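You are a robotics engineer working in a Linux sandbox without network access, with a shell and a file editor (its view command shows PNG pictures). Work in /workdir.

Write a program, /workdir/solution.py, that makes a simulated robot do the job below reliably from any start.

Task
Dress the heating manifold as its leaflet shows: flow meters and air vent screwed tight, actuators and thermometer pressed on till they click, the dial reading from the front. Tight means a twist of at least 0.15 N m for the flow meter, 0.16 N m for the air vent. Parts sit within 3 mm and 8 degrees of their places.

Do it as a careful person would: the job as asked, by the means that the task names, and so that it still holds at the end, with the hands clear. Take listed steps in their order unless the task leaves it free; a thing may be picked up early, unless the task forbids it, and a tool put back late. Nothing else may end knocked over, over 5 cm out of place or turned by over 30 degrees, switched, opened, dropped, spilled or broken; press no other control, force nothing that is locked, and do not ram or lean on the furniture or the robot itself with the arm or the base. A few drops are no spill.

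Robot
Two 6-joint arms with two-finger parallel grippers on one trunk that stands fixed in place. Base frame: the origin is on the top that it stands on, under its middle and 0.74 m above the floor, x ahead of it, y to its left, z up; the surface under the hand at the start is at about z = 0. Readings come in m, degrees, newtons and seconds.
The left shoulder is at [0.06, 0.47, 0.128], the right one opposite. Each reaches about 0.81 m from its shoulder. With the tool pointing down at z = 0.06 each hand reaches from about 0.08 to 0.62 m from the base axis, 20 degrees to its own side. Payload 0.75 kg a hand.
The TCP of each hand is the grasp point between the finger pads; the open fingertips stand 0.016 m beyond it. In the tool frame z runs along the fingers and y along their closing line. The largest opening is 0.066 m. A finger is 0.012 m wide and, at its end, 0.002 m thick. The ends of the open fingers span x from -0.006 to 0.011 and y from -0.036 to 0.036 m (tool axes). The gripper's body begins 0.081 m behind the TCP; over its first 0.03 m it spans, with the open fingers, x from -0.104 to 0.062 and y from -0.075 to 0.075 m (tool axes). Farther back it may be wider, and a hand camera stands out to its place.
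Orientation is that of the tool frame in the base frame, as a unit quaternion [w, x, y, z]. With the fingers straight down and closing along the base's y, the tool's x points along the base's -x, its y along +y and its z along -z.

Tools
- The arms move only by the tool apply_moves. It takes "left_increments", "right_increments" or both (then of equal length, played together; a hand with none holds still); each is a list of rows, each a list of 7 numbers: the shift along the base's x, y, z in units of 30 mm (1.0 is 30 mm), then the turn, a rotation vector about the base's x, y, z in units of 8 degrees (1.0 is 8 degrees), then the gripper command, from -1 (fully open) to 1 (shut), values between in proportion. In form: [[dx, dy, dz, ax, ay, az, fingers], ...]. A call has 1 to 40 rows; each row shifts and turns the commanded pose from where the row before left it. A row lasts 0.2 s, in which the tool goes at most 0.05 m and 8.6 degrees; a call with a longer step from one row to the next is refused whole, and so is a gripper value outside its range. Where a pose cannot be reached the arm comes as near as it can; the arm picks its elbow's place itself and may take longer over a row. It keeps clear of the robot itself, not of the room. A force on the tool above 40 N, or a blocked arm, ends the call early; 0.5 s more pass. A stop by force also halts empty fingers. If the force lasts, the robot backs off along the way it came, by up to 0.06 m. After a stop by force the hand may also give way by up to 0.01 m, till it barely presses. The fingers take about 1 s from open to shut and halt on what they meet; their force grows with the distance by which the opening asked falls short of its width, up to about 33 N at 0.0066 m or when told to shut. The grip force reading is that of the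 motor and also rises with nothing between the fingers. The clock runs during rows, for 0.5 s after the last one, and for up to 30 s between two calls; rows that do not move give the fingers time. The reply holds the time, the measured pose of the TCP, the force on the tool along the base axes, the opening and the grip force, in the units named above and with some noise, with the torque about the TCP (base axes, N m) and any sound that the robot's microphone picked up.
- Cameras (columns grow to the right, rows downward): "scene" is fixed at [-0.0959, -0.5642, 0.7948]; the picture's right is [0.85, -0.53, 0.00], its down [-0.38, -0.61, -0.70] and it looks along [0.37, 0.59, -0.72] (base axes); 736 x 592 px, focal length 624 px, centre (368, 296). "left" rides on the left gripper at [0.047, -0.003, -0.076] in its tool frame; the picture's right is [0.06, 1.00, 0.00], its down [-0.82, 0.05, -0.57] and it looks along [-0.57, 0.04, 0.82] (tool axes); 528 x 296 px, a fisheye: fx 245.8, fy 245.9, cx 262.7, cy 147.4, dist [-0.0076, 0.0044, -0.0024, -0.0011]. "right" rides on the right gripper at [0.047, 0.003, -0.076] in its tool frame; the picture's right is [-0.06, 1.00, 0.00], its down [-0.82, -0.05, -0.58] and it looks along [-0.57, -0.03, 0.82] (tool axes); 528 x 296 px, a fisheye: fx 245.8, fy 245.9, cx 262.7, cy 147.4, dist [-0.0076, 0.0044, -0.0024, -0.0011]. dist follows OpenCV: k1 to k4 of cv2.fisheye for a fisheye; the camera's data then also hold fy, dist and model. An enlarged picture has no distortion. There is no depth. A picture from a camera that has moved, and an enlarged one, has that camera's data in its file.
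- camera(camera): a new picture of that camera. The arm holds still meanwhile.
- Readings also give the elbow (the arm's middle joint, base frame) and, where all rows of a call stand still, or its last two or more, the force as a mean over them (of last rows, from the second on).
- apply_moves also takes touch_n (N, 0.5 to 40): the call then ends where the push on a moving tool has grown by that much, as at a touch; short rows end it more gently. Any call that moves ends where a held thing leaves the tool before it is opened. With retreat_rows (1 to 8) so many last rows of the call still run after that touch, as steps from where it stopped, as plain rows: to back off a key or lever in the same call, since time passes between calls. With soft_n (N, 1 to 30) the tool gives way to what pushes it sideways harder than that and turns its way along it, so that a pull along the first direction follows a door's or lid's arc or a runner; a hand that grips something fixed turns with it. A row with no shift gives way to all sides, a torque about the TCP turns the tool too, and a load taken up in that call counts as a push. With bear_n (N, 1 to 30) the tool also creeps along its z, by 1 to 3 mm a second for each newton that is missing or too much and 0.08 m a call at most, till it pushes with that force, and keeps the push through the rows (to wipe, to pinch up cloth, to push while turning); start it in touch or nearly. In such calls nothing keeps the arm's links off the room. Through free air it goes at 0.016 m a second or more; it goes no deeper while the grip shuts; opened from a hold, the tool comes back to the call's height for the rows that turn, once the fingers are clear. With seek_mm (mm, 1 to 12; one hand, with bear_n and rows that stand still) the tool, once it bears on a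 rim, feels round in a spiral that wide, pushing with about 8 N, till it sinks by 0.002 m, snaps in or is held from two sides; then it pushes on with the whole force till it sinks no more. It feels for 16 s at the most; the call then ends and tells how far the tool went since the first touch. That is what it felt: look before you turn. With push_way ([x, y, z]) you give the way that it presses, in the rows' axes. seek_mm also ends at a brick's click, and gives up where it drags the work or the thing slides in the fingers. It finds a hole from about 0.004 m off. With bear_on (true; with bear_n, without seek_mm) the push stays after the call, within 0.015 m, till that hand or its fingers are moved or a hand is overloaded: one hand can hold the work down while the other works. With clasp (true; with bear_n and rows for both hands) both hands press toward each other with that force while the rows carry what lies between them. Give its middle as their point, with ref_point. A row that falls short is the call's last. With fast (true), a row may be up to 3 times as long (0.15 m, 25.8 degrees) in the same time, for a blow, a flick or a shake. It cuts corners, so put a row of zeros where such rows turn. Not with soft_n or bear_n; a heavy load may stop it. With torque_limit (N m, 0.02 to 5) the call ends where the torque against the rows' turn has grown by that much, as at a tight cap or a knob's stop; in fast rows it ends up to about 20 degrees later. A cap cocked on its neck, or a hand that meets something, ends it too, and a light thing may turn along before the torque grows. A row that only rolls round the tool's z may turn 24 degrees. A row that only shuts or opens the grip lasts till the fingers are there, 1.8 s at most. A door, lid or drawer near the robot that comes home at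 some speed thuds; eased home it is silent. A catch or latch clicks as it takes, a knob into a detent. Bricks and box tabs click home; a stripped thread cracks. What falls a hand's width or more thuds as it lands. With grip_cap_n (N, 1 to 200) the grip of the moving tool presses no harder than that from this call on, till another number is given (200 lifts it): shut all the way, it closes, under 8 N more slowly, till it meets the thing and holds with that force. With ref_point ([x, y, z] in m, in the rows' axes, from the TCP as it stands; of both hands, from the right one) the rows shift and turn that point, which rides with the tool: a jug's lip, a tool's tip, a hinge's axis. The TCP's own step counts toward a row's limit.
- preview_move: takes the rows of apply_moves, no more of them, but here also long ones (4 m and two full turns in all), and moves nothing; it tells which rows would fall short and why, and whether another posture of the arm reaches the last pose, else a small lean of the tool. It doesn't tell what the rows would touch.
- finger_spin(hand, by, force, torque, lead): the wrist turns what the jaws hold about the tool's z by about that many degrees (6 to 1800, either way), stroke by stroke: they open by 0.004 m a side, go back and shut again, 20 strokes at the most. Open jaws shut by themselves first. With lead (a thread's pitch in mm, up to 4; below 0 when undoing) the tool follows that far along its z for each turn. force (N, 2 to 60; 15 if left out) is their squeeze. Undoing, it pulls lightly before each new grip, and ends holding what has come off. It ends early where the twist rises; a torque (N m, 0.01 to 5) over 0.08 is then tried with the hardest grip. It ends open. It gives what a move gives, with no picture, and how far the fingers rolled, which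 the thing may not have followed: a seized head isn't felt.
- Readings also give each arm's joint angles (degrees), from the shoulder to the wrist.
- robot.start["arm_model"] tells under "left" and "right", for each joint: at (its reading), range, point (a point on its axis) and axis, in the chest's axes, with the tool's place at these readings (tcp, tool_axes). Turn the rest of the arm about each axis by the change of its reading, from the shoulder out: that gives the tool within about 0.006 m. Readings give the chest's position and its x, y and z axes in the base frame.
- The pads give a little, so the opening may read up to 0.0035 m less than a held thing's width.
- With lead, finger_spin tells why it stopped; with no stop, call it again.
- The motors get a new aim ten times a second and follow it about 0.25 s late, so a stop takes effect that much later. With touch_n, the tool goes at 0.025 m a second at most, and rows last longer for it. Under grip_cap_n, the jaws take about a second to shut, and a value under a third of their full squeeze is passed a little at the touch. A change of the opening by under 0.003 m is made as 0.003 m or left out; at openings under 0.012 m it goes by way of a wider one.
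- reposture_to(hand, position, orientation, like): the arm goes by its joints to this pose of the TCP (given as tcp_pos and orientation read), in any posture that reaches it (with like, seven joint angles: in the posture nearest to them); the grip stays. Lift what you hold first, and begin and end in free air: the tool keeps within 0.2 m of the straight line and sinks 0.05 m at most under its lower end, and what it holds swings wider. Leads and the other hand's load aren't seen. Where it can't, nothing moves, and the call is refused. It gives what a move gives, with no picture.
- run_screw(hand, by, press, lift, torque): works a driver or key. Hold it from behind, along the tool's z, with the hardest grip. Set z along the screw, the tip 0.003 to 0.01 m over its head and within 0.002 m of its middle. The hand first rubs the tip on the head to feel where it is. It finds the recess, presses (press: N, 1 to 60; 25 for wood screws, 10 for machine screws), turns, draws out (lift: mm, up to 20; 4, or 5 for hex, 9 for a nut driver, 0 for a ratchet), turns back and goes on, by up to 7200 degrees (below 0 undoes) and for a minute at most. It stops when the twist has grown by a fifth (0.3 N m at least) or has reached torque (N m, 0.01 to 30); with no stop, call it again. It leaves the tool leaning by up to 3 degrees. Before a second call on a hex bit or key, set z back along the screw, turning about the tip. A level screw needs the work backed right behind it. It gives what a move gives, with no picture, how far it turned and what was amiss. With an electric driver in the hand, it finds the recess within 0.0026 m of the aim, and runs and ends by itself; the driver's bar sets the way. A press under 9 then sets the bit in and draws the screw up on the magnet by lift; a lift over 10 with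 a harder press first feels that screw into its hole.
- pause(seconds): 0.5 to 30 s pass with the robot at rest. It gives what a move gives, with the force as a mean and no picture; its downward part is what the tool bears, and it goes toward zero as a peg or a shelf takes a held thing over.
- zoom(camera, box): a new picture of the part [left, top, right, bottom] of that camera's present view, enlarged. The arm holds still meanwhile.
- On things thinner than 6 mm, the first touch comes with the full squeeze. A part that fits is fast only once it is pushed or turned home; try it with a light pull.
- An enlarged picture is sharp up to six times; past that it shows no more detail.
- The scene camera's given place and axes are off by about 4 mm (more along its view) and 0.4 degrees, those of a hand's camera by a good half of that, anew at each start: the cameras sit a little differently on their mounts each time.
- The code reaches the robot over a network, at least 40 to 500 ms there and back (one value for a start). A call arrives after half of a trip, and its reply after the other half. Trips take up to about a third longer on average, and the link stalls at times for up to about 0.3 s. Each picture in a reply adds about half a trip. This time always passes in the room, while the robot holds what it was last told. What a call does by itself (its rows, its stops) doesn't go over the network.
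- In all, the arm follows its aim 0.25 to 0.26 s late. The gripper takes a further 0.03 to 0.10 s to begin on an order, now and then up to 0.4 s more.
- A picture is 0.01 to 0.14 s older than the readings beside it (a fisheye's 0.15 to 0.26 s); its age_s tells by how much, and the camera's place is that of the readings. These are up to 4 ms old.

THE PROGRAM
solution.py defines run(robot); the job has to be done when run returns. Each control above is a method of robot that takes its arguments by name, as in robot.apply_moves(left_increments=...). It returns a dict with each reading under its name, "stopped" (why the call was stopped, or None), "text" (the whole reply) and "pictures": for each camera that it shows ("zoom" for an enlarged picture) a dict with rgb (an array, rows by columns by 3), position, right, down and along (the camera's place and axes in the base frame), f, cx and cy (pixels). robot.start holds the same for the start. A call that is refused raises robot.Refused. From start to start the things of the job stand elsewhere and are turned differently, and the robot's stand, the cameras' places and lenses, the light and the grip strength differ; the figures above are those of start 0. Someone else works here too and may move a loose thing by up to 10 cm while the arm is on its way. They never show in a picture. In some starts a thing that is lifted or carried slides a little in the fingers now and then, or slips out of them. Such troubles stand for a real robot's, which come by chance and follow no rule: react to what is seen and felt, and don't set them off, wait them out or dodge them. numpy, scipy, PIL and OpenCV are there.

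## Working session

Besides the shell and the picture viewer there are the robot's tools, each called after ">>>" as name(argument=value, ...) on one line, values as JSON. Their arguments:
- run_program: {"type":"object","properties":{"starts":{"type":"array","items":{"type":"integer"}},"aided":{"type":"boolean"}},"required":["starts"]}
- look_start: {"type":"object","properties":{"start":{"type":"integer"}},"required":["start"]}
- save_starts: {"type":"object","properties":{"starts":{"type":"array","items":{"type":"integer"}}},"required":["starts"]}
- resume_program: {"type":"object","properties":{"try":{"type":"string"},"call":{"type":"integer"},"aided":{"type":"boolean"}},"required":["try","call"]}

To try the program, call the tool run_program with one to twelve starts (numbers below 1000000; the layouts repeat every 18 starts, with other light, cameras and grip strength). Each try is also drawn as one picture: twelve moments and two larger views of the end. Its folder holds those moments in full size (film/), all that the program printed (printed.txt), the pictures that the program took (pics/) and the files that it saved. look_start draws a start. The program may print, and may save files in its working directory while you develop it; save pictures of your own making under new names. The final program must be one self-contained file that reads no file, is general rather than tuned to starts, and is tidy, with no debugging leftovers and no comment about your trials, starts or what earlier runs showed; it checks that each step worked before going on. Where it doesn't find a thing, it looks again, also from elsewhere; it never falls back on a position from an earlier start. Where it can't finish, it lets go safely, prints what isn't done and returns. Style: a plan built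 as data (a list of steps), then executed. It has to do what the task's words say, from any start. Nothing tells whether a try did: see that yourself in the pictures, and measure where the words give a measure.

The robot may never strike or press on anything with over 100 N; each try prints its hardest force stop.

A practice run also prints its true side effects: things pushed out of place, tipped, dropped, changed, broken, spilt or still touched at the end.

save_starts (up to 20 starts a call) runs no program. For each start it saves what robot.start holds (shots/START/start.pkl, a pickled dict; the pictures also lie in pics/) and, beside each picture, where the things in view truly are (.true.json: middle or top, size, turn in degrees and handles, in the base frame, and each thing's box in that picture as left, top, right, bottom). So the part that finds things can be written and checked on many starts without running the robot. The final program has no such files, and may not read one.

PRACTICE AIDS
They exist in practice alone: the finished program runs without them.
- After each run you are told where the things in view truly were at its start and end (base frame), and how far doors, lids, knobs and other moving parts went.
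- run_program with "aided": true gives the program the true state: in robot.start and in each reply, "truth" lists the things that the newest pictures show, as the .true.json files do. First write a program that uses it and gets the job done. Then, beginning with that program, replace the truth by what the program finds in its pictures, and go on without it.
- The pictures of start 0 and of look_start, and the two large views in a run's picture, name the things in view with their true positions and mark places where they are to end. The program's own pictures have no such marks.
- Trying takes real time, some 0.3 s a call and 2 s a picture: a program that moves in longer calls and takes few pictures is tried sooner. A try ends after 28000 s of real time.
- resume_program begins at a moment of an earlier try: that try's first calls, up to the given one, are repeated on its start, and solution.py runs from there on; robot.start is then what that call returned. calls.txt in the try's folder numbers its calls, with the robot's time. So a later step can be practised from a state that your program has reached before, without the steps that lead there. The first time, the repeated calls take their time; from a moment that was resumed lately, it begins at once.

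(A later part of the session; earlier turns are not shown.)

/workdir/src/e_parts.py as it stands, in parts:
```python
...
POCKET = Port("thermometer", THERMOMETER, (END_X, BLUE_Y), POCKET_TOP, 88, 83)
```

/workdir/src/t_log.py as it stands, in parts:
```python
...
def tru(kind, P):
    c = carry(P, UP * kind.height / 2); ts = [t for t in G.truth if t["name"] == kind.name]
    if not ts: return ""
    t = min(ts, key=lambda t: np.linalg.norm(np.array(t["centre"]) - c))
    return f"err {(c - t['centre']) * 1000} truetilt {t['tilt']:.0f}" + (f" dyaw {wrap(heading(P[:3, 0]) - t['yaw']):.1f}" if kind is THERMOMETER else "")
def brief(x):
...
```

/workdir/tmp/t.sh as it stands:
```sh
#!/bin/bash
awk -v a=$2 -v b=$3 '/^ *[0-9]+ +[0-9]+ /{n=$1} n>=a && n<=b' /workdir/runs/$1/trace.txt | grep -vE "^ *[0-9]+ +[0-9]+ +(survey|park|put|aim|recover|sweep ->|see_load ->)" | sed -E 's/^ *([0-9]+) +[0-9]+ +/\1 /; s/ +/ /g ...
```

>>> run_program(starts=[36,38,39,42,43,46,47,48,49,51,52,53], aided=true)

```text
start 36: the program ran to its end; ended at 1414 s after 527 calls; force stops 0; side effects: none; picture: runs/029_start36/film.png
truly, at the start (base frame, m): heating manifold middle [0.313, 0.009, 0.061], turned -18.0 degrees; adapter ring middle [0.292, 0.401, 0.017], turned -63.0 degrees; adapter ring middle [0.29, 0.229, 0.017], turned -40.0 degrees; adapter ring middle [0.193, 0.355, 0.015], turned -178.0 degrees; actuator middle [0.392, 0.392, 0.03], turned 131.0 degrees; actuator middle [0.387, 0.274, 0.036], turned -91.0 degrees; actuator middle [0.386, 0.199, 0.036], turned -91.0 degrees; flow meter middle [0.391, -0.231, 0.049], turned -91.0 degrees; flow meter middle [0.391, -0.291, 0.049], turned -91.0 degrees; flow meter middle [0.39, -0.351,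 0.049], turned -91.0 degrees; air vent middle [0.281, -0.24, 0.046], turned -91.0 degrees; dial thermometer middle [0.28, -0.33, 0.03], turned -91.0 degrees; manifold kit board middle [0.344, -0.005, 0.017], turned -91.0 degrees; manifold leaflet middle [0.623, 0.086, 0.133], turned -90.0 degrees
truly, at the end (base frame, m): heating manifold middle [0.313, 0.009, 0.061], turned -18.0 degrees; adapter ring middle [0.352, -0.051, 0.1], turned -98.0 degrees; adapter ring middle [0.294, -0.033, 0.1], turned 12.0 degrees; adapter ring middle [0.237, -0.014, 0.1], turned -153.0 degrees; actuator middle [0.237, -0.014, 0.128], turned 23.0 degrees; actuator middle [0.351, -0.051, 0.128], turned -124.0 degrees; actuator middle [0.294, -0.032, 0.128], turned -109.0 degrees; flow meter middle [0.324, 0.058, 0.126], turned -79.0 degrees; flow meter middle [0.381, 0.039, 0.126], turned -153.0 degrees; flow meter middle [0.267, 0.077, 0.126], turned -49.0 degrees; air vent middle [0.441, 0.019, 0.123], turned -79.0 degrees; dial thermometer middle [0.411, -0.071, 0.109], turned -18.0 degrees; wax tin middle [0.23, 0.635, 0.01], turned -90.0 degrees; yellow carton middle [0.265, 0.715, 0.009], turned -84.0 degrees; brown mailer right inner wall middle [0.103, 0.709, 0.002], turned to 0.0 degrees (shut 90.0, open 0.0); brown mailer right lid wing middle [0.276, 0.796, 0.002], turned to 0.0 degrees (shut 90.0, open 0.0)
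truly, parts that move: brown mailer right inner wall turns from 90 (shut) to 0 (open) degrees: 0 at the start, 0 to 0 on the way, 0 at the end; brown mailer right lid wing turns from 90 (shut) to 0 (open) degrees: 0 at the start, 0 to 0 on the way, 0 at the end; brown mailer right wall top turns from 90 (shut) to 0 (open) degrees: 0 at the start, 0 to 0 on the way, 0 at the end
set in the actuator 1: the left arm was stopped: stopped in row 4 (left hand): the held thing left the tool; the commanded pose is now the measured one
The manifold is dressed.
calls 527 sim 1414 s real 2804 s

start 38: the program ran to its end; ended at 1102 s after 466 calls; force stops 0; side effects: none; picture: runs/029_start38/film.png
truly, at the start (base frame, m): heating manifold middle [0.316, 0.041, 0.061], turned -11.0 degrees; adapter ring middle [0.257, 0.284, 0.017], turned -87.0 degrees; adapter ring middle [0.185, 0.365, 0.014], turned -168.0 degrees; adapter ring middle [0.24, 0.221, 0.017], turned 94.0 degrees; actuator middle [0.381, 0.381, 0.03], turned -151.0 degrees; actuator middle [0.385, 0.275, 0.036], turned -90.0 degrees; actuator middle [0.385, 0.2, 0.036], turned -90.0 degrees; flow meter middle [0.395, -0.23, 0.049], turned -90.0 degrees; flow meter middle [0.395, -0.29, 0.049], turned -90.0 degrees; flow meter middle [0.395, -0.35, 0.049], turned -90.0 degrees; air vent middle [0.285, -0.24, 0.046], turned -90.0 degrees; dial thermometer middle [0.285, -0.33, 0.03], turned -90.0 degrees; manifold kit board middle [0.345, -0.005, 0.017], turned -90.0 degrees; manifold leaflet middle [0.637, -0.006, 0.133], turned -91.0 degrees
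truly, at the end (base frame, m): heating manifold middle [0.316, 0.041, 0.061], turned -11.0 degrees; adapter ring middle [0.361, -0.013, 0.1], turned 142.0 degrees; adapter ring middle [0.244, 0.009, 0.1], turned -167.0 degrees; adapter ring middle [0.303, -0.002, 0.1], turned -131.0 degrees; actuator middle [0.244, 0.009, 0.128], turned -114.0 degrees; actuator middle [0.362, -0.013, 0.128], turned -116.0 degrees; actuator middle [0.303, -0.002, 0.128], turned -101.0 degrees; flow meter middle [0.32, 0.091, 0.126], turned -71.0 degrees; flow meter middle [0.379, 0.08, 0.126], turned -120.0 degrees; flow meter middle [0.261, 0.103, 0.126], turned -41.0 degrees; air vent middle [0.441, 0.069, 0.123], turned -103.0 degrees; dial thermometer middle [0.424, -0.025, 0.109], turned -11.0 degrees; wax tin middle [0.23, 0.635, 0.01], turned -90.0 degrees; yellow carton middle [0.265, 0.715, 0.009], turned -84.0 degrees; brown mailer right inner wall middle [0.103, 0.709, 0.002], turned to 0.0 degrees (shut 90.0, open 0.0); brown mailer right lid wing middle [0.276, 0.796, 0.002], turned to 0.0 degrees (shut 90.0, open 0.0)
truly, parts that move: brown mailer right inner wall turns from 90 (shut) to 0 (open) degrees: 0 at the start, 0 to 0 on the way, 0 at the end; brown mailer right lid wing turns from 90 (shut) to 0 (open) degrees: 0 at the start, 0 to 0 on the way, 0 at the end; brown mailer right wall top turns from 90 (shut) to 0 (open) degrees: 0 at the start, 0 to 0 on the way, 0 at the end
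The manifold is dressed.
calls 466 sim 1102 s real 2250 s

start 39: the program ran to its end; ended at 1439 s after 500 calls; force stops 0; side effects: none; picture: runs/029_start39/film.png
truly, at the start (base frame, m): heating manifold middle [0.326, 0.037, 0.061], turned 0.0 degrees; adapter ring middle [0.274, 0.194, 0.017], turned 131.0 degrees; adapter ring middle [0.303, 0.349, 0.017], turned -78.0 degrees; adapter ring middle [0.044, 0.195, 0.008], turned -91.0 degrees; actuator middle [0.389, 0.389, 0.03], turned 92.0 degrees; actuator middle [0.371, 0.267, 0.03], turned 37.0 degrees; actuator middle [0.393, 0.184, 0.03], turned -82.0 degrees; flow meter middle [0.395, -0.23, 0.049], turned -90.0 degrees; flow meter middle [0.395, -0.29, 0.049], turned -90.0 degrees; flow meter middle [0.395, -0.35, 0.049], turned -90.0 degrees; air vent middle [0.285, -0.24, 0.046], turned -90.0 degrees; dial thermometer middle [0.285, -0.33, 0.03], turned -90.0 degrees; manifold kit board middle [0.345, -0.005, 0.017], turned -90.0 degrees; manifold leaflet middle [0.618, 0.048, 0.133], turned -92.0 degrees
truly, at the end (base frame, m): heating manifold middle [0.326, 0.036, 0.061], turned 0.0 degrees; adapter ring middle [0.261, -0.008, 0.1], turned 10.0 degrees; adapter ring middle [0.381, -0.009, 0.1], turned -32.0 degrees; adapter ring middle [0.321, -0.008, 0.1], turned 89.0 degrees; actuator middle [0.261, -0.008, 0.128], turned -87.0 degrees; actuator middle [0.321, -0.009, 0.128], turned -177.0 degrees; actuator middle [0.381, -0.009, 0.128], turned 70.0 degrees; flow meter middle [0.262, 0.087, 0.126], turned -73.0 degrees; flow meter middle [0.382, 0.086, 0.126], turned 64.0 degrees; flow meter middle [0.322, 0.086, 0.126], turned -60.0 degrees;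 air vent middle [0.445, 0.086, 0.123], turned 101.0 degrees; dial thermometer middle [0.444, -0.009, 0.109], turned 0.0 degrees; wax tin middle [0.23, 0.635, 0.01], turned -90.0 degrees; yellow carton middle [0.265, 0.715, 0.009], turned -84.0 degrees; brown mailer right inner wall middle [0.103, 0.709, 0.002], turned to 0.0 degrees (shut 90.0, open 0.0); brown mailer right lid wing middle [0.276, 0.796, 0.002], turned to 0.0 degrees (shut 90.0, open 0.0)
truly, parts that move: brown mailer right inner wall turns from 90 (shut) to 0 (open) degrees: 0 at the start, 0 to 0 on the way, 0 at the end; brown mailer right lid wing turns from 90 (shut) to 0 (open) degrees: 0 at the start, 0 to 0 on the way, 0 at the end
The manifold is dressed.
calls 500 sim 1438 s real 2596 s

start 42: the program ran to its end; ended at 1596 s after 537 calls; force stops 0; side effects: none; picture: runs/029_start42/film.png
truly, at the start (base frame, m): heating manifold middle [0.307, -0.062, 0.061], turned 10.0 degrees; adapter ring middle [0.187, 0.189, 0.014], turned -175.0 degrees; adapter ring middle [0.183, 0.297, 0.013], turned -82.0 degrees; adapter ring middle [0.213, 0.401, 0.017], turned -25.0 degrees; actuator middle [0.385, 0.35, 0.036], turned -90.0 degrees; actuator middle [0.381, 0.288, 0.03], turned -115.0 degrees; actuator middle [0.385, 0.2, 0.036], turned -90.0 degrees; flow meter middle [0.395, -0.23, 0.049], turned -90.0 degrees; flow meter middle [0.395, -0.29, 0.049], turned -90.0 degrees; flow meter middle [0.395, -0.35, 0.049], turned -90.0 degrees; air vent middle [0.285, -0.24, 0.046], turned -90.0 degrees; dial thermometer middle [0.285, -0.33, 0.03], turned -90.0 degrees; manifold kit board middle [0.345, -0.005, 0.017], turned -90.0 degrees; manifold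 leaflet middle [0.636, -0.062, 0.133], turned -90.0 degrees
truly, at the end (base frame, m): heating manifold middle [0.306, -0.061, 0.061], turned 10.0 degrees; adapter ring middle [0.25, -0.116, 0.1], turned -145.0 degrees; adapter ring middle [0.309, -0.106, 0.1], turned 31.0 degrees; adapter ring middle [0.369, -0.095, 0.1], turned 103.0 degrees; actuator middle [0.309, -0.106, 0.128], turned -109.0 degrees; actuator middle [0.25, -0.117, 0.128], turned -99.0 degrees; actuator middle [0.368, -0.095, 0.128], turned -109.0 degrees; flow meter middle [0.292, -0.013, 0.126], turned -75.0 degrees; flow meter middle [0.351, -0.002, 0.126], turned -176.0 degrees; flow meter middle [0.233, -0.023, 0.126], turned -33.0 degrees; air vent middle [0.413, 0.009, 0.123], turned -80.0 degrees; dial thermometer middle [0.43, -0.084, 0.109], turned 10.0 degrees; wax tin middle [0.23, 0.635, 0.01], turned -90.0 degrees; yellow carton middle [0.265, 0.715, 0.009], turned -84.0 degrees; brown mailer right inner wall middle [0.103, 0.709, 0.002], turned to 0.0 degrees (shut 90.0, open 0.0); brown mailer right lid wing middle [0.276, 0.796, 0.002], turned to 0.0 degrees (shut 90.0, open 0.0)
truly, parts that move: brown mailer right inner wall turns from 90 (shut) to 0 (open) degrees: 0 at the start, 0 to 0 on the way, 0 at the end; brown mailer right lid wing turns from 90 (shut) to 0 (open) degrees: 0 at the start, 0 to 0 on the way, 0 at the end; brown mailer right back ear turns from 90 (shut) to 0 (open) degrees: 0 at the start, 0 to 0 on the way, 0 at the end
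set in the adapter ring 1: the adapter ring isn't where it was
The manifold is dressed.
calls 537 sim 1595 s real 2910 s

start 43: the program ran to its end; ended at 1262 s after 474 calls; force stops 0; side effects: none; picture: runs/029_start43/film.png
truly, at the start (base frame, m): heating manifold middle [0.335, -0.02, 0.061], turned -103.0 degrees; adapter ring middle [0.07, 0.253, 0.008], turned 125.0 degrees; adapter ring middle [0.24, 0.262, 0.017], turned -167.0 degrees; adapter ring middle [0.232, 0.423, 0.014], turned -163.0 degrees; actuator middle [0.373, 0.388, 0.03], turned 164.0 degrees; actuator middle [0.385, 0.275, 0.036], turned -90.0 degrees; actuator middle [0.385, 0.2, 0.036], turned -90.0 degrees; flow meter middle [0.395, -0.23, 0.049], turned -90.0 degrees; flow meter middle [0.395, -0.29, 0.049], turned -90.0 degrees; flow meter middle [0.395, -0.35, 0.049], turned -90.0 degrees; air vent middle [0.285, -0.24, 0.046], turned -90.0 degrees; dial thermometer middle [0.304, -0.334, 0.03], turned -152.0 degrees; manifold kit board middle [0.345, -0.005, 0.017], turned -90.0 degrees; manifold leaflet middle [0.628, -0.108, 0.133], turned -90.0 degrees
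truly, at the end (base frame, m): heating manifold middle [0.335, -0.02, 0.061], turned -104.0 degrees; adapter ring middle [0.278, -0.063, 0.1], turned -164.0 degrees; adapter ring middle [0.306, 0.054, 0.1], turned -168.0 degrees; actuator middle [0.306, 0.054, 0.128], turned -129.0 degrees; actuator middle [0.292, -0.005, 0.128], turned -133.0 degrees; actuator middle [0.278, -0.063, 0.128], turned -118.0 degrees; flow meter middle [0.385, -0.027, 0.126], turned -90.0 degrees; flow meter middle [0.399, 0.031, 0.126], turned -140.0 degrees; flow meter middle [0.371, -0.085, 0.126], turned -52.0 degrees; air vent middle [0.356, -0.146, 0.123], turned -88.0 degrees; dial thermometer middle [0.263, -0.124, 0.109], turned -104.0 degrees; wax tin middle [0.23, 0.635, 0.01], turned -90.0 degrees; yellow carton middle [0.265, 0.715, 0.009], turned -84.0 degrees; brown mailer right inner wall middle [0.103, 0.709, 0.002], turned to 0.0 degrees (shut 90.0, open 0.0); brown mailer right lid wing middle [0.276, 0.796, 0.002], turned to 0.0 degrees (shut 90.0, open 0.0); brown mailer right back ear middle [0.188, 0.785, 0.002], turned to 0.0 degrees (shut 90.0, open 0.0)
truly, parts that move: brown mailer right inner wall turns from 90 (shut) to 0 (open) degrees: 0 at the start, 0 to 0 on the way, 0 at the end; brown mailer right lid wing turns from 90 (shut) to 0 (open) degrees: 0 at the start, 0 to 0 on the way, 0 at the end; brown mailer right back ear turns from 90 (shut) to 0 (open) degrees: 0 at the start, 0 to 0 on the way, 0 at the end
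The manifold is dressed.
calls 474 sim 1262 s real 2568 s

start 46: the program ran to its end; ended at 1290 s after 492 calls; force stops 0; side effects: none; picture: runs/029_start46/film.png
truly, at the start (base frame, m): heating manifold middle [0.326, -0.118, 0.061], turned -90.0 degrees; adapter ring middle [0.202, 0.027, 0.017], turned 9.0 degrees; adapter ring middle [0.2, 0.254, 0.017], turned 159.0 degrees; adapter ring middle [0.298, 0.234, 0.017], turned 46.0 degrees; actuator middle [0.404, 0.265, 0.03], turned -76.0 degrees; actuator middle [0.404, 0.146, 0.03], turned -3.0 degrees; actuator middle [0.387, 0.087, 0.036], turned -90.0 degrees; flow meter middle [0.395, -0.343, 0.049], turned -90.0 degrees; flow meter middle [0.395, -0.403, 0.049], turned -90.0 degrees; flow meter middle [0.395, -0.463, 0.049], turned -90.0 degrees; air vent middle [0.285, -0.353, 0.046], turned -90.0 degrees; dial thermometer middle [0.285, -0.443, 0.03], turned -90.0 degrees; manifold kit board middle [0.346, -0.118, 0.017], turned -90.0 degrees; manifold leaflet middle [0.636, -0.132, 0.133], turned -96.0 degrees
truly, at the end (base frame, m): heating manifold middle [0.326, -0.118, 0.061], turned -91.0 degrees; adapter ring middle [0.28, -0.172, 0.1], turned 38.0 degrees; adapter ring middle [0.281, -0.052, 0.1], turned 142.0 degrees; adapter ring middle [0.281, -0.113, 0.1], turned 15.0 degrees; actuator middle [0.281, -0.113, 0.128], turned 10.0 degrees; actuator middle [0.281, -0.053, 0.128], turned 70.0 degrees; actuator middle [0.28, -0.173, 0.128], turned -61.0 degrees; flow meter middle [0.376, -0.054, 0.126], turned -87.0 degrees; flow meter middle [0.375, -0.174, 0.126], turned -55.0 degrees; flow meter middle [0.376, -0.114, 0.126], turned -73.0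 degrees; air vent middle [0.374, -0.237, 0.123], turned -92.0 degrees; dial thermometer middle [0.279, -0.236, 0.109], turned -90.0 degrees; wax tin middle [0.23, 0.535, 0.01], turned -90.0 degrees; yellow carton middle [0.265, 0.615, 0.009], turned -84.0 degrees; brown mailer right lid wing middle [0.276, 0.696, 0.002], turned to 0.0 degrees (shut 90.0, open 0.0); brown mailer right inner wall middle [0.103, 0.609, 0.002], turned to 0.0 degrees (shut 90.0, open 0.0)
truly, parts that move: brown mailer right lid wing turns from 90 (shut) to 0 (open) degrees: 0 at the start, 0 to 0 on the way, 0 at the end; brown mailer right inner wall turns from 90 (shut) to 0 (open) degrees: 0 at the start, 0 to 0 on the way, 0 at the end; brown mailer right back ear turns from 90 (shut) to 0 (open) degrees: 0 at the start, 0 to 0 on the way, 0 at the end
The manifold is dressed.
calls 492 sim 1289 s real 2442 s

start 47: the program ran to its end; ended at 1009 s after 429 calls; force stops 0; side effects: none; picture: runs/029_start47/film.png
truly, at the start (base frame, m): heating manifold middle [0.318, 0.028, 0.061], turned -176.0 degrees; adapter ring middle [0.219, 0.367, 0.017], turned -27.0 degrees; adapter ring middle [0.223, 0.254, 0.017], turned -130.0 degrees; adapter ring middle [0.288, 0.251, 0.017], turned 33.0 degrees; actuator middle [0.384, 0.332, 0.036], turned -92.0 degrees; actuator middle [0.382, 0.257, 0.036], turned -92.0 degrees; actuator middle [0.38, 0.182, 0.036], turned -92.0 degrees; flow meter middle [0.379, -0.248, 0.049], turned -92.0 degrees; flow meter middle [0.377, -0.308, 0.049], turned -92.0 degrees; flow meter middle [0.375, -0.368, 0.049], turned -92.0 degrees; air vent middle [0.268, -0.255, 0.046], turned -92.0 degrees; dial thermometer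 middle [0.266, -0.345, 0.03], turned -92.0 degrees; manifold kit board middle [0.335, -0.022, 0.017], turned -92.0 degrees; manifold leaflet middle [0.643, -0.092, 0.133], turned -84.0 degrees
truly, at the end (base frame, m): heating manifold middle [0.318, 0.028, 0.061], turned -176.0 degrees; adapter ring middle [0.38, 0.077, 0.1], turned 51.0 degrees; adapter ring middle [0.319, 0.073, 0.1], turned -112.0 degrees; adapter ring middle [0.26, 0.069, 0.1], turned 37.0 degrees; actuator middle [0.26, 0.069, 0.128], turned -88.0 degrees; actuator middle [0.38, 0.077, 0.128], turned -118.0 degrees; actuator middle [0.32, 0.073, 0.128], turned -73.0 degrees; flow meter middle [0.266, -0.026, 0.126], turned -77.0 degrees; flow meter middle [0.326, -0.022, 0.126], turned -72.0 degrees; flow meter middle [0.386, -0.018, 0.126], turned -73.0 degrees; air vent middle [0.203, -0.03, 0.123], turned -102.0 degrees; dial thermometer middle [0.197, 0.065, 0.109], turned -176.0 degrees; wax tin middle [0.23, 0.635, 0.01], turned -90.0 degrees; yellow carton middle [0.265, 0.715, 0.009], turned -84.0 degrees; brown mailer right inner wall middle [0.103, 0.709, 0.002], turned to 0.0 degrees (shut 90.0, open 0.0); brown mailer right lid wing middle [0.276, 0.796, 0.002], turned to 0.0 degrees (shut 90.0, open 0.0)
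truly, parts that move: brown mailer right inner wall turns from 90 (shut) to 0 (open) degrees: 0 at the start, 0 to 0 on the way, 0 at the end; brown mailer right back ear turns from 90 (shut) to 0 (open) degrees: 0 at the start, 0 to 0 on the way, 0 at the end; brown mailer right lid wing turns from 90 (shut) to 0 (open) degrees: 0 at the start, 0 to 0 on the way, 0 at the end; brown mailer right wall top turns from 90 (shut) to 0 (open) degrees: 0 at the start, 0 to 0 on the way, 0 at the end
The manifold is dressed.
calls 429 sim 1009 s real 2108 s

start 48: the program ran to its end; ended at 1337 s after 500 calls; force stops 0; side effects: none; picture: runs/029_start48/film.png
truly, at the start (base frame, m): heating manifold middle [0.325, -0.005, 0.061], turned -90.0 degrees; adapter ring middle [0.146, 0.065, 0.008], turned 144.0 degrees; adapter ring middle [0.216, 0.42, 0.015], turned 7.0 degrees; adapter ring middle [0.182, 0.256, 0.013], turned 152.0 degrees; actuator middle [0.387, 0.374, 0.03], turned -134.0 degrees; actuator middle [0.385, 0.275, 0.036], turned -90.0 degrees; actuator middle [0.385, 0.2, 0.036], turned -90.0 degrees; flow meter middle [0.395, -0.23, 0.049], turned -90.0 degrees; flow meter middle [0.395, -0.29, 0.049], turned -90.0 degrees; flow meter middle [0.395, -0.35, 0.049], turned -90.0 degrees; air vent middle [0.285, -0.24, 0.046], turned -90.0 degrees; dial thermometer middle [0.285, -0.33, 0.03], turned -90.0 degrees; manifold kit board middle [0.345, -0.005, 0.017], turned -90.0 degrees; manifold leaflet middle [0.642, 0.058, 0.133], turned -97.0 degrees
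truly, at the end (base frame, m): heating manifold middle [0.325, -0.005, 0.061], turned -90.0 degrees; adapter ring middle [0.279, -0.06, 0.1], turned -167.0 degrees; adapter ring middle [0.28, 0.06, 0.1], turned -31.0 degrees; adapter ring middle [0.28, 0.0, 0.1], turned -105.0 degrees; actuator middle [0.28, 0.06, 0.128], turned 13.0 degrees; actuator middle [0.279, -0.06, 0.128], turned -132.0 degrees; actuator middle [0.28, 0.0, 0.128], turned -72.0 degrees; flow meter middle [0.374, -0.061, 0.126], turned -75.0 degrees; flow meter middle [0.375, 0.059, 0.126], turned -134.0 degrees; flow meter middle [0.375, -0.001, 0.126], turned -42.0 degrees; air vent middle [0.374, -0.124, 0.123], turned -105.0 degrees; dial thermometer middle [0.279, -0.123, 0.109], turned -90.0 degrees; wax tin middle [0.23, 0.635, 0.01], turned -90.0 degrees; yellow carton middle [0.265, 0.715, 0.009], turned -84.0 degrees; brown mailer right inner wall middle [0.103, 0.709, 0.002], turned to 0.0 degrees (shut 90.0, open 0.0); brown mailer right lid wing middle [0.276, 0.796, 0.002], turned to 0.0 degrees (shut 90.0, open 0.0)
truly, parts that move: brown mailer right inner wall turns from 90 (shut) to 0 (open) degrees: 0 at the start, 0 to 0 on the way, 0 at the end; brown mailer right lid wing turns from 90 (shut) to 0 (open) degrees: 0 at the start, 0 to 0 on the way, 0 at the end; brown mailer right wall top turns from 90 (shut) to 0 (open) degrees: 0 at the start, 0 to 0 on the way, 0 at the end
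set in the adapter ring 1: the fingers shut to 32 mm, which is not on the adapter ring
set in the adapter ring 1: the left arm was stopped: out of reach
The manifold is dressed.
calls 500 sim 1337 s real 2558 s

start 49: the program ran to its end; ended at 1184 s after 490 calls; force stops 0; side effects: none; picture: runs/029_start49/film.png
truly, at the start (base frame, m): heating manifold middle [0.331, -0.023, 0.061], turned -178.0 degrees; adapter ring middle [0.113, 0.194, 0.008], turned 178.0 degrees; adapter ring middle [0.191, 0.13, 0.015], turned 108.0 degrees; adapter ring middle [0.253, 0.292, 0.017], turned 147.0 degrees; actuator middle [0.376, 0.363, 0.03], turned 97.0 degrees; actuator middle [0.376, 0.295, 0.03], turned -99.0 degrees; actuator middle [0.395, 0.189, 0.03], turned -95.0 degrees; flow meter middle [0.395, -0.23, 0.049], turned -90.0 degrees; flow meter middle [0.395, -0.29, 0.049], turned -90.0 degrees; flow meter middle [0.395, -0.35, 0.049], turned -90.0 degrees; air vent middle [0.285, -0.24, 0.046], turned -90.0 degrees; dial thermometer middle [0.285, -0.33, 0.03], turned -90.0 degrees; manifold kit board middle [0.345, -0.005, 0.017], turned -90.0 degrees; manifold leaflet middle [0.65, 0.026, 0.133], turned -93.0 degrees
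truly, at the end (base frame, m): heating manifold middle [0.331, -0.024, 0.061], turned -178.0 degrees; adapter ring middle [0.334, 0.022, 0.1], turned 161.0 degrees; adapter ring middle [0.275, 0.02, 0.1], turned 85.0 degrees; adapter ring middle [0.394, 0.023, 0.1], turned 58.0 degrees; actuator middle [0.394, 0.023, 0.128], turned -39.0 degrees; actuator middle [0.334, 0.022, 0.128], turned 21.0 degrees; actuator middle [0.274, 0.02, 0.128], turned 98.0 degrees; flow meter middle [0.337, -0.073, 0.126], turned -70.0 degrees; flow meter middle [0.397, -0.071, 0.126], turned -103.0 degrees; flow meter middle [0.277, -0.075, 0.126], turned -55.0 degrees; air vent middle [0.214, -0.077, 0.123], turned -58.0 degrees; dial thermometer middle [0.211, 0.018, 0.109], turned -178.0 degrees; wax tin middle [0.23, 0.635, 0.01], turned -90.0 degrees; yellow carton middle [0.265, 0.715, 0.009], turned -84.0 degrees; brown mailer right inner wall middle [0.103, 0.709, 0.002], turned to 0.0 degrees (shut 90.0, open 0.0); brown mailer right lid wing middle [0.276, 0.796, 0.002], turned to 0.0 degrees (shut 90.0, open 0.0)
truly, parts that move: brown mailer right inner wall turns from 90 (shut) to 0 (open) degrees: 0 at the start, 0 to 0 on the way, 0 at the end; brown mailer right lid wing turns from 90 (shut) to 0 (open) degrees: 0 at the start, 0 to 0 on the way, 0 at the end
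The manifold is dressed.
calls 490 sim 1184 s real 2302 s

start 51: the program ran to its end; ended at 1422 s after 579 calls; force stops 0; side effects: none; picture: runs/029_start51/film.png
truly, at the start (base frame, m): heating manifold middle [0.311, -0.016, 0.061], turned -91.0 degrees; adapter ring middle [0.172, 0.353, 0.012], turned 23.0 degrees; adapter ring middle [0.291, 0.309, 0.017], turned -62.0 degrees; adapter ring middle [0.174, 0.204, 0.013], turned -31.0 degrees; actuator middle [0.398, 0.363, 0.03], turned 123.0 degrees; actuator middle [0.376, 0.263, 0.036], turned -91.0 degrees; actuator middle [0.375, 0.188, 0.036], turned -91.0 degrees; flow meter middle [0.376, -0.242, 0.049], turned -91.0 degrees; flow meter middle [0.375, -0.302, 0.049], turned -91.0 degrees; flow meter middle [0.374, -0.362, 0.049], turned -91.0 degrees; air vent middle [0.266, -0.25, 0.046], turned -91.0 degrees; dial thermometer middle [0.245, -0.351, 0.03], turned -139.0 degrees; manifold kit board middle [0.331, -0.016, 0.017], turned -91.0 degrees; manifold leaflet middle [0.621, 0.088, 0.133], turned -85.0 degrees
truly, at the end (base frame, m): heating manifold middle [0.311, -0.016, 0.061], turned -91.0 degrees; adapter ring middle [0.267, 0.05, 0.1], turned -29.0 degrees; adapter ring middle [0.264, -0.07, 0.1], turned -106.0 degrees; adapter ring middle [0.265, -0.01, 0.1], turned 57.0 degrees; actuator middle [0.267, 0.05, 0.128], turned -117.0 degrees; actuator middle [0.266, -0.01, 0.128], turned -123.0 degrees; actuator middle [0.264, -0.07, 0.128], turned -92.0 degrees; flow meter middle [0.362, 0.048, 0.126], turned -91.0 degrees; flow meter middle [0.361, -0.012, 0.126], turned -106.0 degrees; flow meter middle [0.359, -0.072, 0.126], turned -59.0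 degrees; air vent middle [0.358, -0.135, 0.123], turned -90.0 degrees; dial thermometer middle [0.263, -0.133, 0.109], turned -92.0 degrees; wax tin middle [0.23, 0.635, 0.01], turned -90.0 degrees; yellow carton middle [0.265, 0.715, 0.009], turned -84.0 degrees; brown mailer right inner wall middle [0.103, 0.709, 0.002], turned to 0.0 degrees (shut 90.0, open 0.0); brown mailer right lid wing middle [0.276, 0.796, 0.002], turned to 0.0 degrees (shut 90.0, open 0.0)
truly, parts that move: brown mailer right inner wall turns from 90 (shut) to 0 (open) degrees: 0 at the start, 0 to 0 on the way, 0 at the end; brown mailer right lid wing turns from 90 (shut) to 0 (open) degrees: 0 at the start, 0 to 0 on the way, 0 at the end; brown mailer right wall top turns from 90 (shut) to 0 (open) degrees: 0 at the start, 0 to 0 on the way, 0 at the end
set in the adapter ring 1: the left arm was stopped: out of reach
set in the adapter ring 1: the left arm was stopped: out of reach
set in the adapter ring 1: the left arm was stopped: out of reach
The manifold is dressed.
calls 579 sim 1422 s real 2876 s

start 52: the program ran to its end; ended at 1481 s after 587 calls; force stops 0; side effects: none; picture: runs/029_start52/film.png
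truly, at the start (base frame, m): heating manifold middle [0.317, -0.045, 0.061], turned 10.0 degrees; adapter ring middle [0.247, 0.192, 0.017], turned -7.0 degrees; adapter ring middle [0.246, 0.107, 0.017], turned 166.0 degrees; adapter ring middle [0.179, 0.121, 0.012], turned 62.0 degrees; actuator middle [0.385, 0.35, 0.036], turned -90.0 degrees; actuator middle [0.365, 0.237, 0.03], turned -166.0 degrees; actuator middle [0.364, 0.116, 0.03], turned -152.0 degrees; flow meter middle [0.395, -0.23, 0.049], turned -90.0 degrees; flow meter middle [0.395, -0.29, 0.049], turned -90.0 degrees; flow meter middle [0.395, -0.35, 0.049], turned -90.0 degrees; air vent middle [0.285, -0.24, 0.046], turned -90.0 degrees; dial thermometer middle [0.285, -0.311, 0.03], turned -134.0 degrees; manifold kit board middle [0.345, -0.005, 0.017], turned -90.0 degrees; manifold leaflet middle [0.654, 0.006, 0.133], turned -89.0 degrees
truly, at the end (base frame, m): heating manifold middle [0.317, -0.045, 0.061], turned 10.0 degrees; adapter ring middle [0.379, -0.079, 0.1], turned 167.0 degrees; adapter ring middle [0.32, -0.091, 0.1], turned 116.0 degrees; adapter ring middle [0.26, -0.1, 0.1], turned 174.0 degrees; actuator middle [0.379, -0.08, 0.128], turned -141.0 degrees; actuator middle [0.261, -0.1, 0.128], turned 28.0 degrees; actuator middle [0.32, -0.09, 0.128], turned -25.0 degrees; flow meter middle [0.304, 0.003, 0.126], turned -67.0 degrees; flow meter middle [0.363, 0.014, 0.126], turned -81.0 degrees; flow meter middle [0.244, -0.007, 0.126], turned -33.0 degrees; air vent middle [0.425, 0.024, 0.123], turned -110.0 degrees; dial thermometer middle [0.441, -0.069, 0.109], turned 9.0 degrees; wax tin middle [0.23, 0.635, 0.01], turned -90.0 degrees; brown mailer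 right inner wall middle [0.103, 0.709, 0.002], turned to 0.0 degrees (shut 90.0, open 0.0)
truly, parts that move: brown mailer right inner wall turns from 90 (shut) to 0 (open) degrees: 0 at the start, 0 to 0 on the way, 0 at the end; brown mailer right lid wing turns from 90 (shut) to 0 (open) degrees: 0 at the start, 0 to 0 on the way, 0 at the end
The manifold is dressed.
calls 587 sim 1481 s real 2804 s

start 53: the program ran to its end; ended at 1380 s after 591 calls; force stops 0; side effects: none; picture: runs/029_start53/film.png
truly, at the start (base frame, m): heating manifold middle [0.325, -0.005, 0.061], turned -90.0 degrees; adapter ring middle [0.066, 0.311, 0.008], turned -78.0 degrees; adapter ring middle [0.239, 0.411, 0.017], turned 97.0 degrees; adapter ring middle [0.191, 0.113, 0.015], turned -27.0 degrees; actuator middle [0.393, 0.404, 0.03], turned -172.0 degrees; actuator middle [0.395, 0.306, 0.03], turned -82.0 degrees; actuator middle [0.375, 0.213, 0.03], turned 140.0 degrees; flow meter middle [0.395, -0.23, 0.049], turned -90.0 degrees; flow meter middle [0.395, -0.29, 0.049], turned -90.0 degrees; flow meter middle [0.395, -0.35, 0.049], turned -90.0 degrees; air vent middle [0.285, -0.24, 0.046], turned -90.0 degrees; dial thermometer middle [0.267, -0.321, 0.03], turned -132.0 degrees; manifold kit board middle [0.345, -0.005, 0.017], turned -90.0 degrees; manifold leaflet middle [0.639, 0.077, 0.133], turned -91.0 degrees
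truly, at the end (base frame, m): heating manifold middle [0.325, -0.005, 0.061], turned -90.0 degrees; adapter ring middle [0.28, 0.061, 0.1], turned -108.0 degrees; adapter ring middle [0.28, -0.059, 0.1], turned 14.0 degrees; adapter ring middle [0.28, 0.001, 0.1], turned -174.0 degrees; actuator middle [0.28, 0.0, 0.128], turned -131.0 degrees; actuator middle [0.28, -0.06, 0.128], turned -32.0 degrees; actuator middle [0.28, 0.06, 0.128], turned -1.0 degrees; flow meter middle [0.375, -0.06, 0.126], turned -75.0 degrees; flow meter middle [0.375, 0.06, 0.126], turned -125.0 degrees; flow meter middle [0.375, 0.0, 0.126], turned -63.0 degrees; air vent middle [0.375, -0.123, 0.123], turned -85.0 degrees; dial thermometer middle [0.28, -0.123, 0.109], turned -90.0 degrees; wax tin middle [0.23, 0.635, 0.01], turned -90.0 degrees; yellow carton middle [0.265, 0.715, 0.009], turned -84.0 degrees; brown mailer right inner wall middle [0.103, 0.709, 0.002], turned to 0.0 degrees (shut 90.0, open 0.0); brown mailer right lid wing middle [0.276, 0.796, 0.002], turned to 0.0 degrees (shut 90.0, open 0.0)
truly, parts that move: brown mailer right inner wall turns from 90 (shut) to 0 (open) degrees: 0 at the start, 0 to 0 on the way, 0 at the end; brown mailer right lid wing turns from 90 (shut) to 0 (open) degrees: 0 at the start, 0 to 0 on the way, 0 at the end; brown mailer right wall top turns from 90 (shut) to 0 (open) degrees: 0 at the start, 0 to 0 on the way, 0 at the end
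set in the thermometer: the dial thermometer doesn't go in
The manifold is dressed.
calls 591 sim 1380 s real 2732 s
```

```bash
cd /workdir
mkdir -p keep && cp -r src keep/src_029 && cd tmp && python3 st.py 029; grep -H "SETBACK" ../runs/029_start*/trace.txt | cut -c9-190
```

```text
find the manifold                n 12 sim med 11 max 35 real 52 cpu 10
calibrate the left arm           n 12 sim med 29 max 32 real 72 cpu 8
calibrate the right arm          n 12 sim med 24 max 27 real 70 cpu 8
find the parts                   n 12 sim med 74 max 123 real 277 cpu 50
set in the flow meter            n 36 sim med 54 max 68 real 95 cpu 11
screw tight the flow meter       n 36 sim med 78 max 220 real 151 cpu 1
set in the air vent              n 12 sim med 48 max 63 real 77 cpu 12
screw tight the air vent         n 12 sim med 100 max 329 real 184 cpu 2
set in the adapter ring          n 36 sim med 50 max 133 real 90 cpu 10
set in the actuator              n 36 sim med 81 max 179 real 132 cpu 16
press home the actuator          n 36 sim med 0 max 0 real 0 cpu 0
set in the thermometer           n 12 sim med 62 max 169 real 107 cpu 11
press home the thermometer       n 12 sim med 0 max 64 real 0 cpu 0
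let go                           n 12 sim med 2 max 3 real 2 cpu 0
draw the hands clear             n 12 sim med 4 max 6 real 5 cpu 0
set in the flow meter  (clean 36)
set in the air vent  (clean 12)
set in the adapter ring 42:!.x2S 46:x5S 48:.x5S 48:!!.. 49:x4S 51:x6S|.x4S 51:!!!.. 53:x3S (clean 28)
set in the actuator 36:!.x5S|x6SP 48:x3SP (clean 34)
set in the thermometer 36:x4.x3..P 38:x3..P 39:.x3x4.x3|..P 51:x5x6x6|x5x5x5|..P 52:x3.. 53:x5x6x5|x4x5x5|x4x5x4|!...P (clean 6)
press home the thermometer  (clean 1)
029_start36/trace.txt: 425   1176     SETBACK in go the left arm was stopped: stopped in row 4 (left hand): the held thing left the tool; the commanded pose is now the measured one
029_start42/trace.txt: 395   1208     SETBACK in take the adapter ring isn't where it was
029_start48/trace.txt: 347    979     SETBACK in shut_on the fingers shut to 32 mm, which is not on the adapter ring
029_start48/trace.txt: 360   1009     SETBACK in take the left arm was stopped: out of reach
029_start51/trace.txt: 378    976     SETBACK in take the left arm was stopped: out of reach
029_start51/trace.txt: 388   1010     SETBACK in take the left arm was stopped: out of reach
029_start51/trace.txt: 399   1032     SETBACK in take the left arm was stopped: out of reach
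029_start53/trace.txt: 558   1315     SETBACK in put the dial thermometer doesn't go in
```

View /workdir/runs/029_start43/film.png

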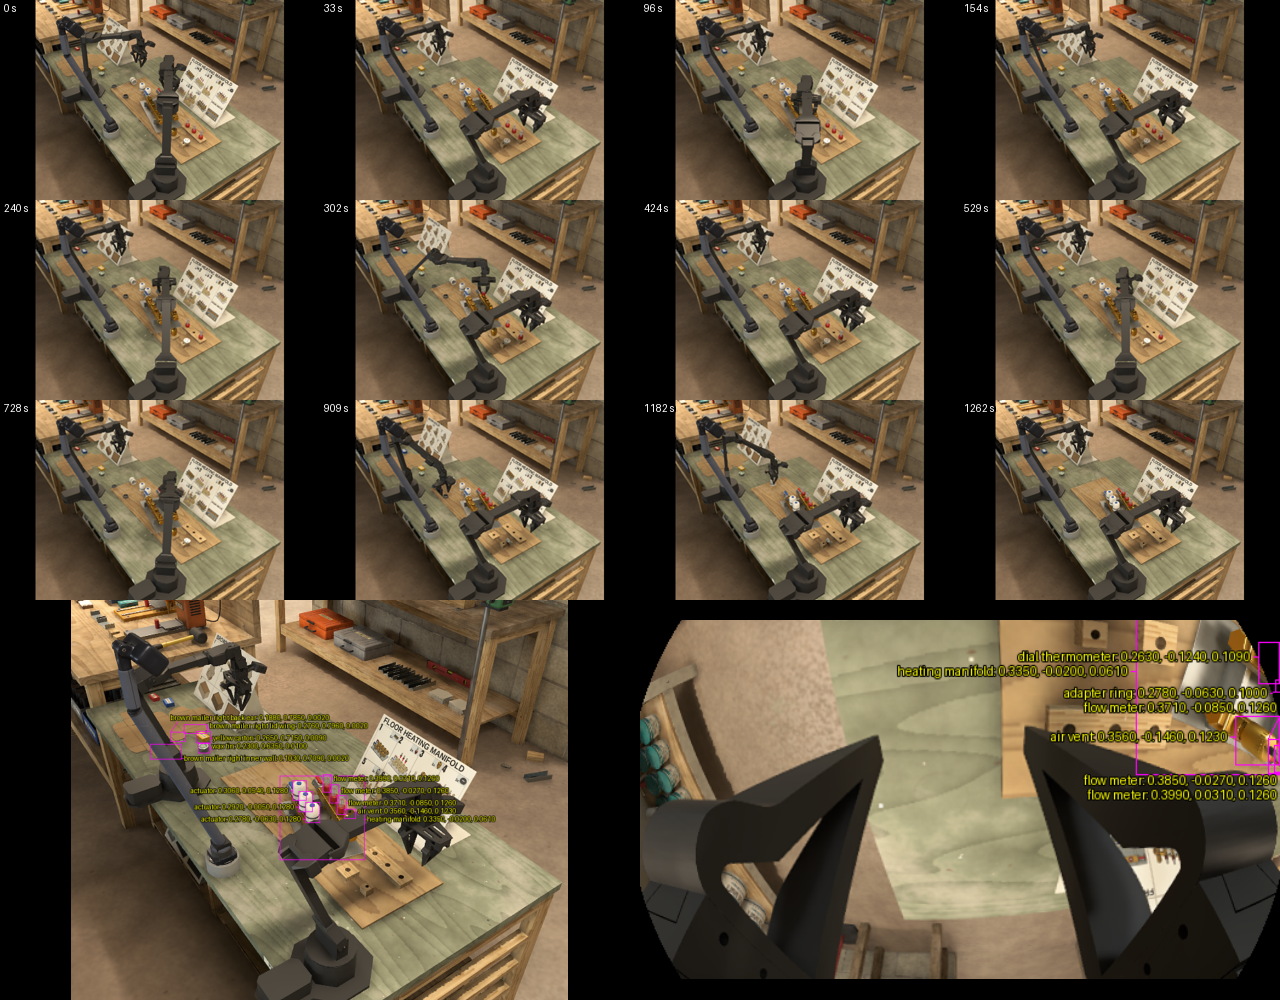

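```bash
cd /workdir/tmp && for s in 51 53; do n=$(grep "===== set in the thermometer" ../runs/029_start$s/trace.txt | awk '{print $1}'); echo "--- $s"; awk -v a=$n '/^ *[0-9]+ +[0-9]+ /{n=$1} n>=a' ../runs/029_start$s/trace.txt | sed -E 's/^ *([0-9]+) +[0-9]+ +/\1 /; s/ +/ /g; s/\[ /[/g; s/truetilt/tt/; s/adapter |dial //' | grep -v "^[0-9]* \(put\|aim\|park\)" | cut -c1-150; done
```

```text
--- 51
519 learn -> sup 0.90 n 427 err [4.1 -1.8 0. ] -0.4
519 fit <actuator [272.2 48.7 128.2] tilt 0 sup 0.82 ev 326 err [5.2 -1.3 0.2] tt 0> moved [0.2 -0. -0. ]
519 see_mounted -> actuator 1 -0.016 above seat, spin 44.9
519 ===== done real 213 s cpu 26 s
519 ===== press home the actuator 1
519 ===== done real 0 s cpu 0 s
519 ===== set in the thermometer
519 inspect (<thermometer [244.7 -355.8 41.8] tilt 3 sup 0.91 ev 299 err [12.3 -4.9 8.6] tt 51 dyaw -5.1>)
523 observe -> 
 <thermometer [225.2 -351. 33.7] tilt 51 sup 1.00 ev 233 err [0.9 -0.1 4.6] tt 51 dyaw -0.6>
523 plan_move -> right lean 24 to [267.3 -134.8 97. ]/0 port
523 take (right, <thermometer [225.2 -351. 33.7] tilt 51 sup 1.00 ev 233 err [0.9 -0.1 4.6] tt 51 dyaw -0.6>, [-7. 1.9 36.2]/156)
526 fit <thermometer [223.6 -349.3 31. ] tilt 52 sup 1.00 ev 206 err [-0.6 2.6 2. ] tt 51 dyaw 2.6> moved [-1.5 1.6 -2.7]
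533 shut_on -> 39.7 [221.2 -347.4 42.7]/151
536 fit <thermometer [266.2 -135.9 151.6] tilt 3 sup 0.92 ev 247 err [2.8 1.1 -0.7] tt 6 dyaw -0.4> moved [-0.4 0.8 -1.7]
536 see_load -> held [-9.3 -1.1 38.1] axis [24.3 2.8 -51.8]
536 learn -> sup 0.84 n 82 err [3.9 -1.1 0. ] -0.5
541 sink -> False off [0.2 -0.9 5.4] F [5.3 10.9 18.5]
544 sink -> False off [-0.2 -0.1 5.7] F [3.9 8.4 17.4]
549 sink -> False off [-0.3 -1.6 5.8] F [0.7 2.4 14.7]
549 lower -> False
551 fit <thermometer [265.8 -133.4 153.9] tilt 3 sup 0.93 ev 296 err [3.9 1. -1.4] tt 8 dyaw 0.0> moved [0.3 -0. -0.4]
551 see_load -> held [-8.1 -2.1 38.9] axis [21.4 4.4 -53. ]
551 learn -> sup 0.90 n 102 err [3.7 -1. 0. ] -0.4
554 sink -> False off [-0. -0.9 5.1] F [-2.5 -4.1 6.8]
559 sink -> False off [-0.2 -0.8 5.3] F [4.6 7.8 17.5]
563 sink -> False off [-0.2 0.5 5. ] F [6.9 12.6 17.4]
563 lower -> False
565 fit <thermometer [266.1 -134.6 155.6] tilt 6 sup 0.99 ev 282 err [3.7 0.3 -0.6] tt 9 dyaw -0.3> moved [0. -0.2 0.1]
565 see_load -> held [-5.2 -2.1 39.9] axis [15.9 4.1 -54.9]
565 learn -> sup 0.97 n 101 err [3.6 -0.9 0. ] -0.5
567 fit <thermometer [265.6 -133.8 155. ] tilt 1 sup 0.99 ev 235 err [3.5 0. -0.2] tt 3 dyaw -0.3> moved [-0.1 -0.2 0.5]
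567 see_load -> held [-4.1 -1.8 39.6] axis [14.4 3.7 -55.3]
567 learn -> sup 0.88 n 139 err [3.3 -1. 0. ] -0.5
570 sink -> True off [0.1 -0.1 1. ] F [2.3 3.5 5.4]
571 sink -> True off [0.4 0.2 2.2] F [2.3 3.5 7.1]
571 lower -> True
573 !! heard: snap
573 push_home -> True off [0.5 0.1 -6. ] F [3.6 7.6 13.7]
573 entered -> True foot [-0.2 -0.1 -5.1]
577 learn -> sup 0.90 n 174 err [3.2 -1. 0. ] -0.5
577 fit <thermometer [265.7 -133.7 120.8] tilt 1 sup 0.99 ev 259 err [2.5 -0.7 0.6] tt 0 dyaw -0.3> moved [0.1 -0.1 0. ]
577 see_mounted -> thermometer 0.048 above seat, spin -0.8
577 ===== done real 188 s cpu 10 s
577 ===== press home the thermometer
577 ===== done real 0 s cpu 0 s
577 ===== let go
577 recover 
578 ===== done real 2 s cpu 0 s
578 ===== draw the hands clear
579 ===== done real 4 s cpu 0 s
--- 53
494 learn -> sup 0.85 n 383 err [2. 0.5 0. ] 0.4
494 fit <actuator [281.8 60.5 127.8] tilt 0 sup 0.67 ev 167 err [1.8 0.5 -0.2] tt 0> moved [0.1 -0. -0.2]
494 see_mounted -> actuator 1 -0.162 above seat, spin 74.9
494 ===== done real 152 s cpu 26 s
494 ===== press home the actuator 1
494 ===== done real 0 s cpu 0 s
494 ===== set in the thermometer
494 inspect (<thermometer [268.1 -323.3 43.3] tilt 1 sup 0.93 ev 260 err [13.3 -2.4 10.1] tt 51 dyaw -15.8>)
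498 observe -> 
 <thermometer [245.7 -321.4 35.4] tilt 50 sup 0.95 ev 202 err [-0.6 -0.3 6.2] tt 51 dyaw 0.4>
498 plan_move -> right lean 24 to [282.9 -123. 97. ]/0 port
498 take (right, <thermometer [245.7 -321.4 35.4] tilt 50 sup 0.95 ev 202 err [-0.6 -0.3 6.2] tt 51 dyaw 0.4>, [-7. 1.9 36.2]/156)
501 fit <thermometer [245.5 -319.5 29.8] tilt 52 sup 1.00 ev 243 err [-0.7 2.4 0.8] tt 51 dyaw 3.5> moved [-0.2 1.8 -5.6]
508 shut_on -> 39.5 [242.2 -315.5 40.1]/146
511 fit <thermometer [281. -122.4 151.5] tilt 3 sup 0.97 ev 287 err [1.4 2.9 -0.8] tt 5 dyaw 0.2> moved [-0.1 0.7 -1.5]
511 see_load -> held [-10.1 -0.8 37.3] axis [25.3 1.9 -51.4]
511 learn -> sup 0.94 n 79 err [1.5 0.9 0. ] 0.3
516 sink -> False off [-1.2 -0.1 5.4] F [6.2 12.1 18.1]
520 sink -> False off [-1.4 -0.1 5.6] F [3.8 7.8 17. ]
524 sink -> False off [-0.6 -0.2 5.4] F [3.1 6.4 16.8]
524 lower -> False
526 fit <thermometer [280.2 -121.6 153.2] tilt 1 sup 0.99 ev 267 err [1.3 2.3 -1.1] tt 6 dyaw 0.4> moved [0.1 -0.1 0.1]
526 see_load -> held [-9.8 -1.5 37.3] axis [24.8 2.9 -51.6]
526 learn -> sup 0.92 n 106 err [1.1 0.9 0. ] 0.3
531 sink -> False off [-1. -0.4 4.4] F [3.3 5.7 15.2]
536 sink -> False off [-1.8 -0.8 4.7] F [4.5 9.6 18. ]
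541 sink -> False off [-1.6 -1.2 4.8] F [2.2 5.3 16.1]
541 lower -> False
543 fit <thermometer [279.9 -121.6 153. ] tilt 0 sup 0.95 ev 288 err [1.9 2.3 -1.2] tt 7 dyaw 0.2> moved [0.3 0.2 -0.1]
543 see_load -> held [-9.7 -1.6 37.4] axis [24.1 2.8 -51.9]
543 learn -> sup 0.94 n 103 err [0.9 1.1 0. ] 0.3
548 sink -> False off [-1.6 -0.5 4.5] F [-3.5 -3.5 10.2]
553 sink -> False off [-1.9 -0.5 4.6] F [-7.9 -9.8 6.7]
557 sink -> False off [-0.7 -0.5 4.3] F [-8.3 -13.3 5.9]
557 lower -> False
558 SETBACK in put the thermometer doesn't go in
558 recover 
561 fit <thermometer [244.8 -320.1 41.5] tilt 48 sup 1.00 ev 261 err [1.2 1.4 0. ] tt 46 dyaw 2.2> moved [-0.4 -0.2 -0. ]
561 see_load -> held [-7.5 -1.5 38. ] axis [20.5 2.5 -53.4]
564 sink -> True off [0.5 0.6 -0.5] F [-3.9 0. 11. ]
564 lower -> True
567 inspect (<thermometer [246. -319. 29.2] tilt 52 sup 1.00 ev inf err [2.8 3. -11.8] tt 46 dyaw 5.2>)
570 observe -> 
 <thermometer [246.4 -323.8 33.6] tilt 51 sup 0.83 ev 238 err [0.9 0.4 4.5] tt 51 dyaw -0.5>
570 plan_move -> right lean 16 to [281.4 -122.2 97. ]/0 port
570 take (right, <thermometer [246.4 -323.8 33.6] tilt 51 sup 0.83 ev 238 err [0.9 0.4 4.5] tt 51 dyaw -0.5>, [-5.3 3.1 36.8]/164)
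573 fit <thermometer [245.5 -323.8 29.1] tilt 51 sup 1.00 ev 236 err [0.1 -0.1 0.1] tt 51 dyaw -1.8> moved [-1. 0.1 -4.5]
576 shut_on -> 39.5 [240.9 -324.4 38.8]/145
579 fit <thermometer [281.3 -121.5 151.4] tilt 2 sup 1.00 ev 249 err [1.1 0.9 0.1] tt 2 dyaw -0.3> moved [0.2 -0.4 -1.8]
579 see_load -> held [-6.6 0.8 38.1] axis [17.2 -1.9 -54.6]
579 learn -> sup 0.88 n 131 err [0.7 1.2 0. ] 0.2
582 sink -> True off [0.5 0.3 -0.2] F [3.4 4.4 7.1]
583 sink -> True off [0.6 0.4 0.7] F [0.9 2.4 7.5]
583 lower -> True
585 !! heard: snap
585 push_home -> True off [0.5 0.4 -6.2] F [-2.1 -3.5 12. ]
585 entered -> True foot [-0.5 -0.2 -5.3]
589 learn -> sup 0.88 n 156 err [0.8 1.2 0. ] 0.2
589 fit <thermometer [280.8 -121.6 120.6] tilt 1 sup 1.00 ev 278 err [0.6 1.4 0.3] tt 0 dyaw 0.3> moved [0.3 0.2 -0.2]
589 see_mounted -> thermometer -0.166 above seat, spin 0.1
589 ===== done real 327 s cpu 20 s
589 ===== press home the thermometer
589 ===== done real 0 s cpu 0 s
589 ===== let go
589 recover 
590 ===== done real 1 s cpu 0 s
590 ===== draw the hands clear
591 ===== done real 3 s cpu 0 s
```

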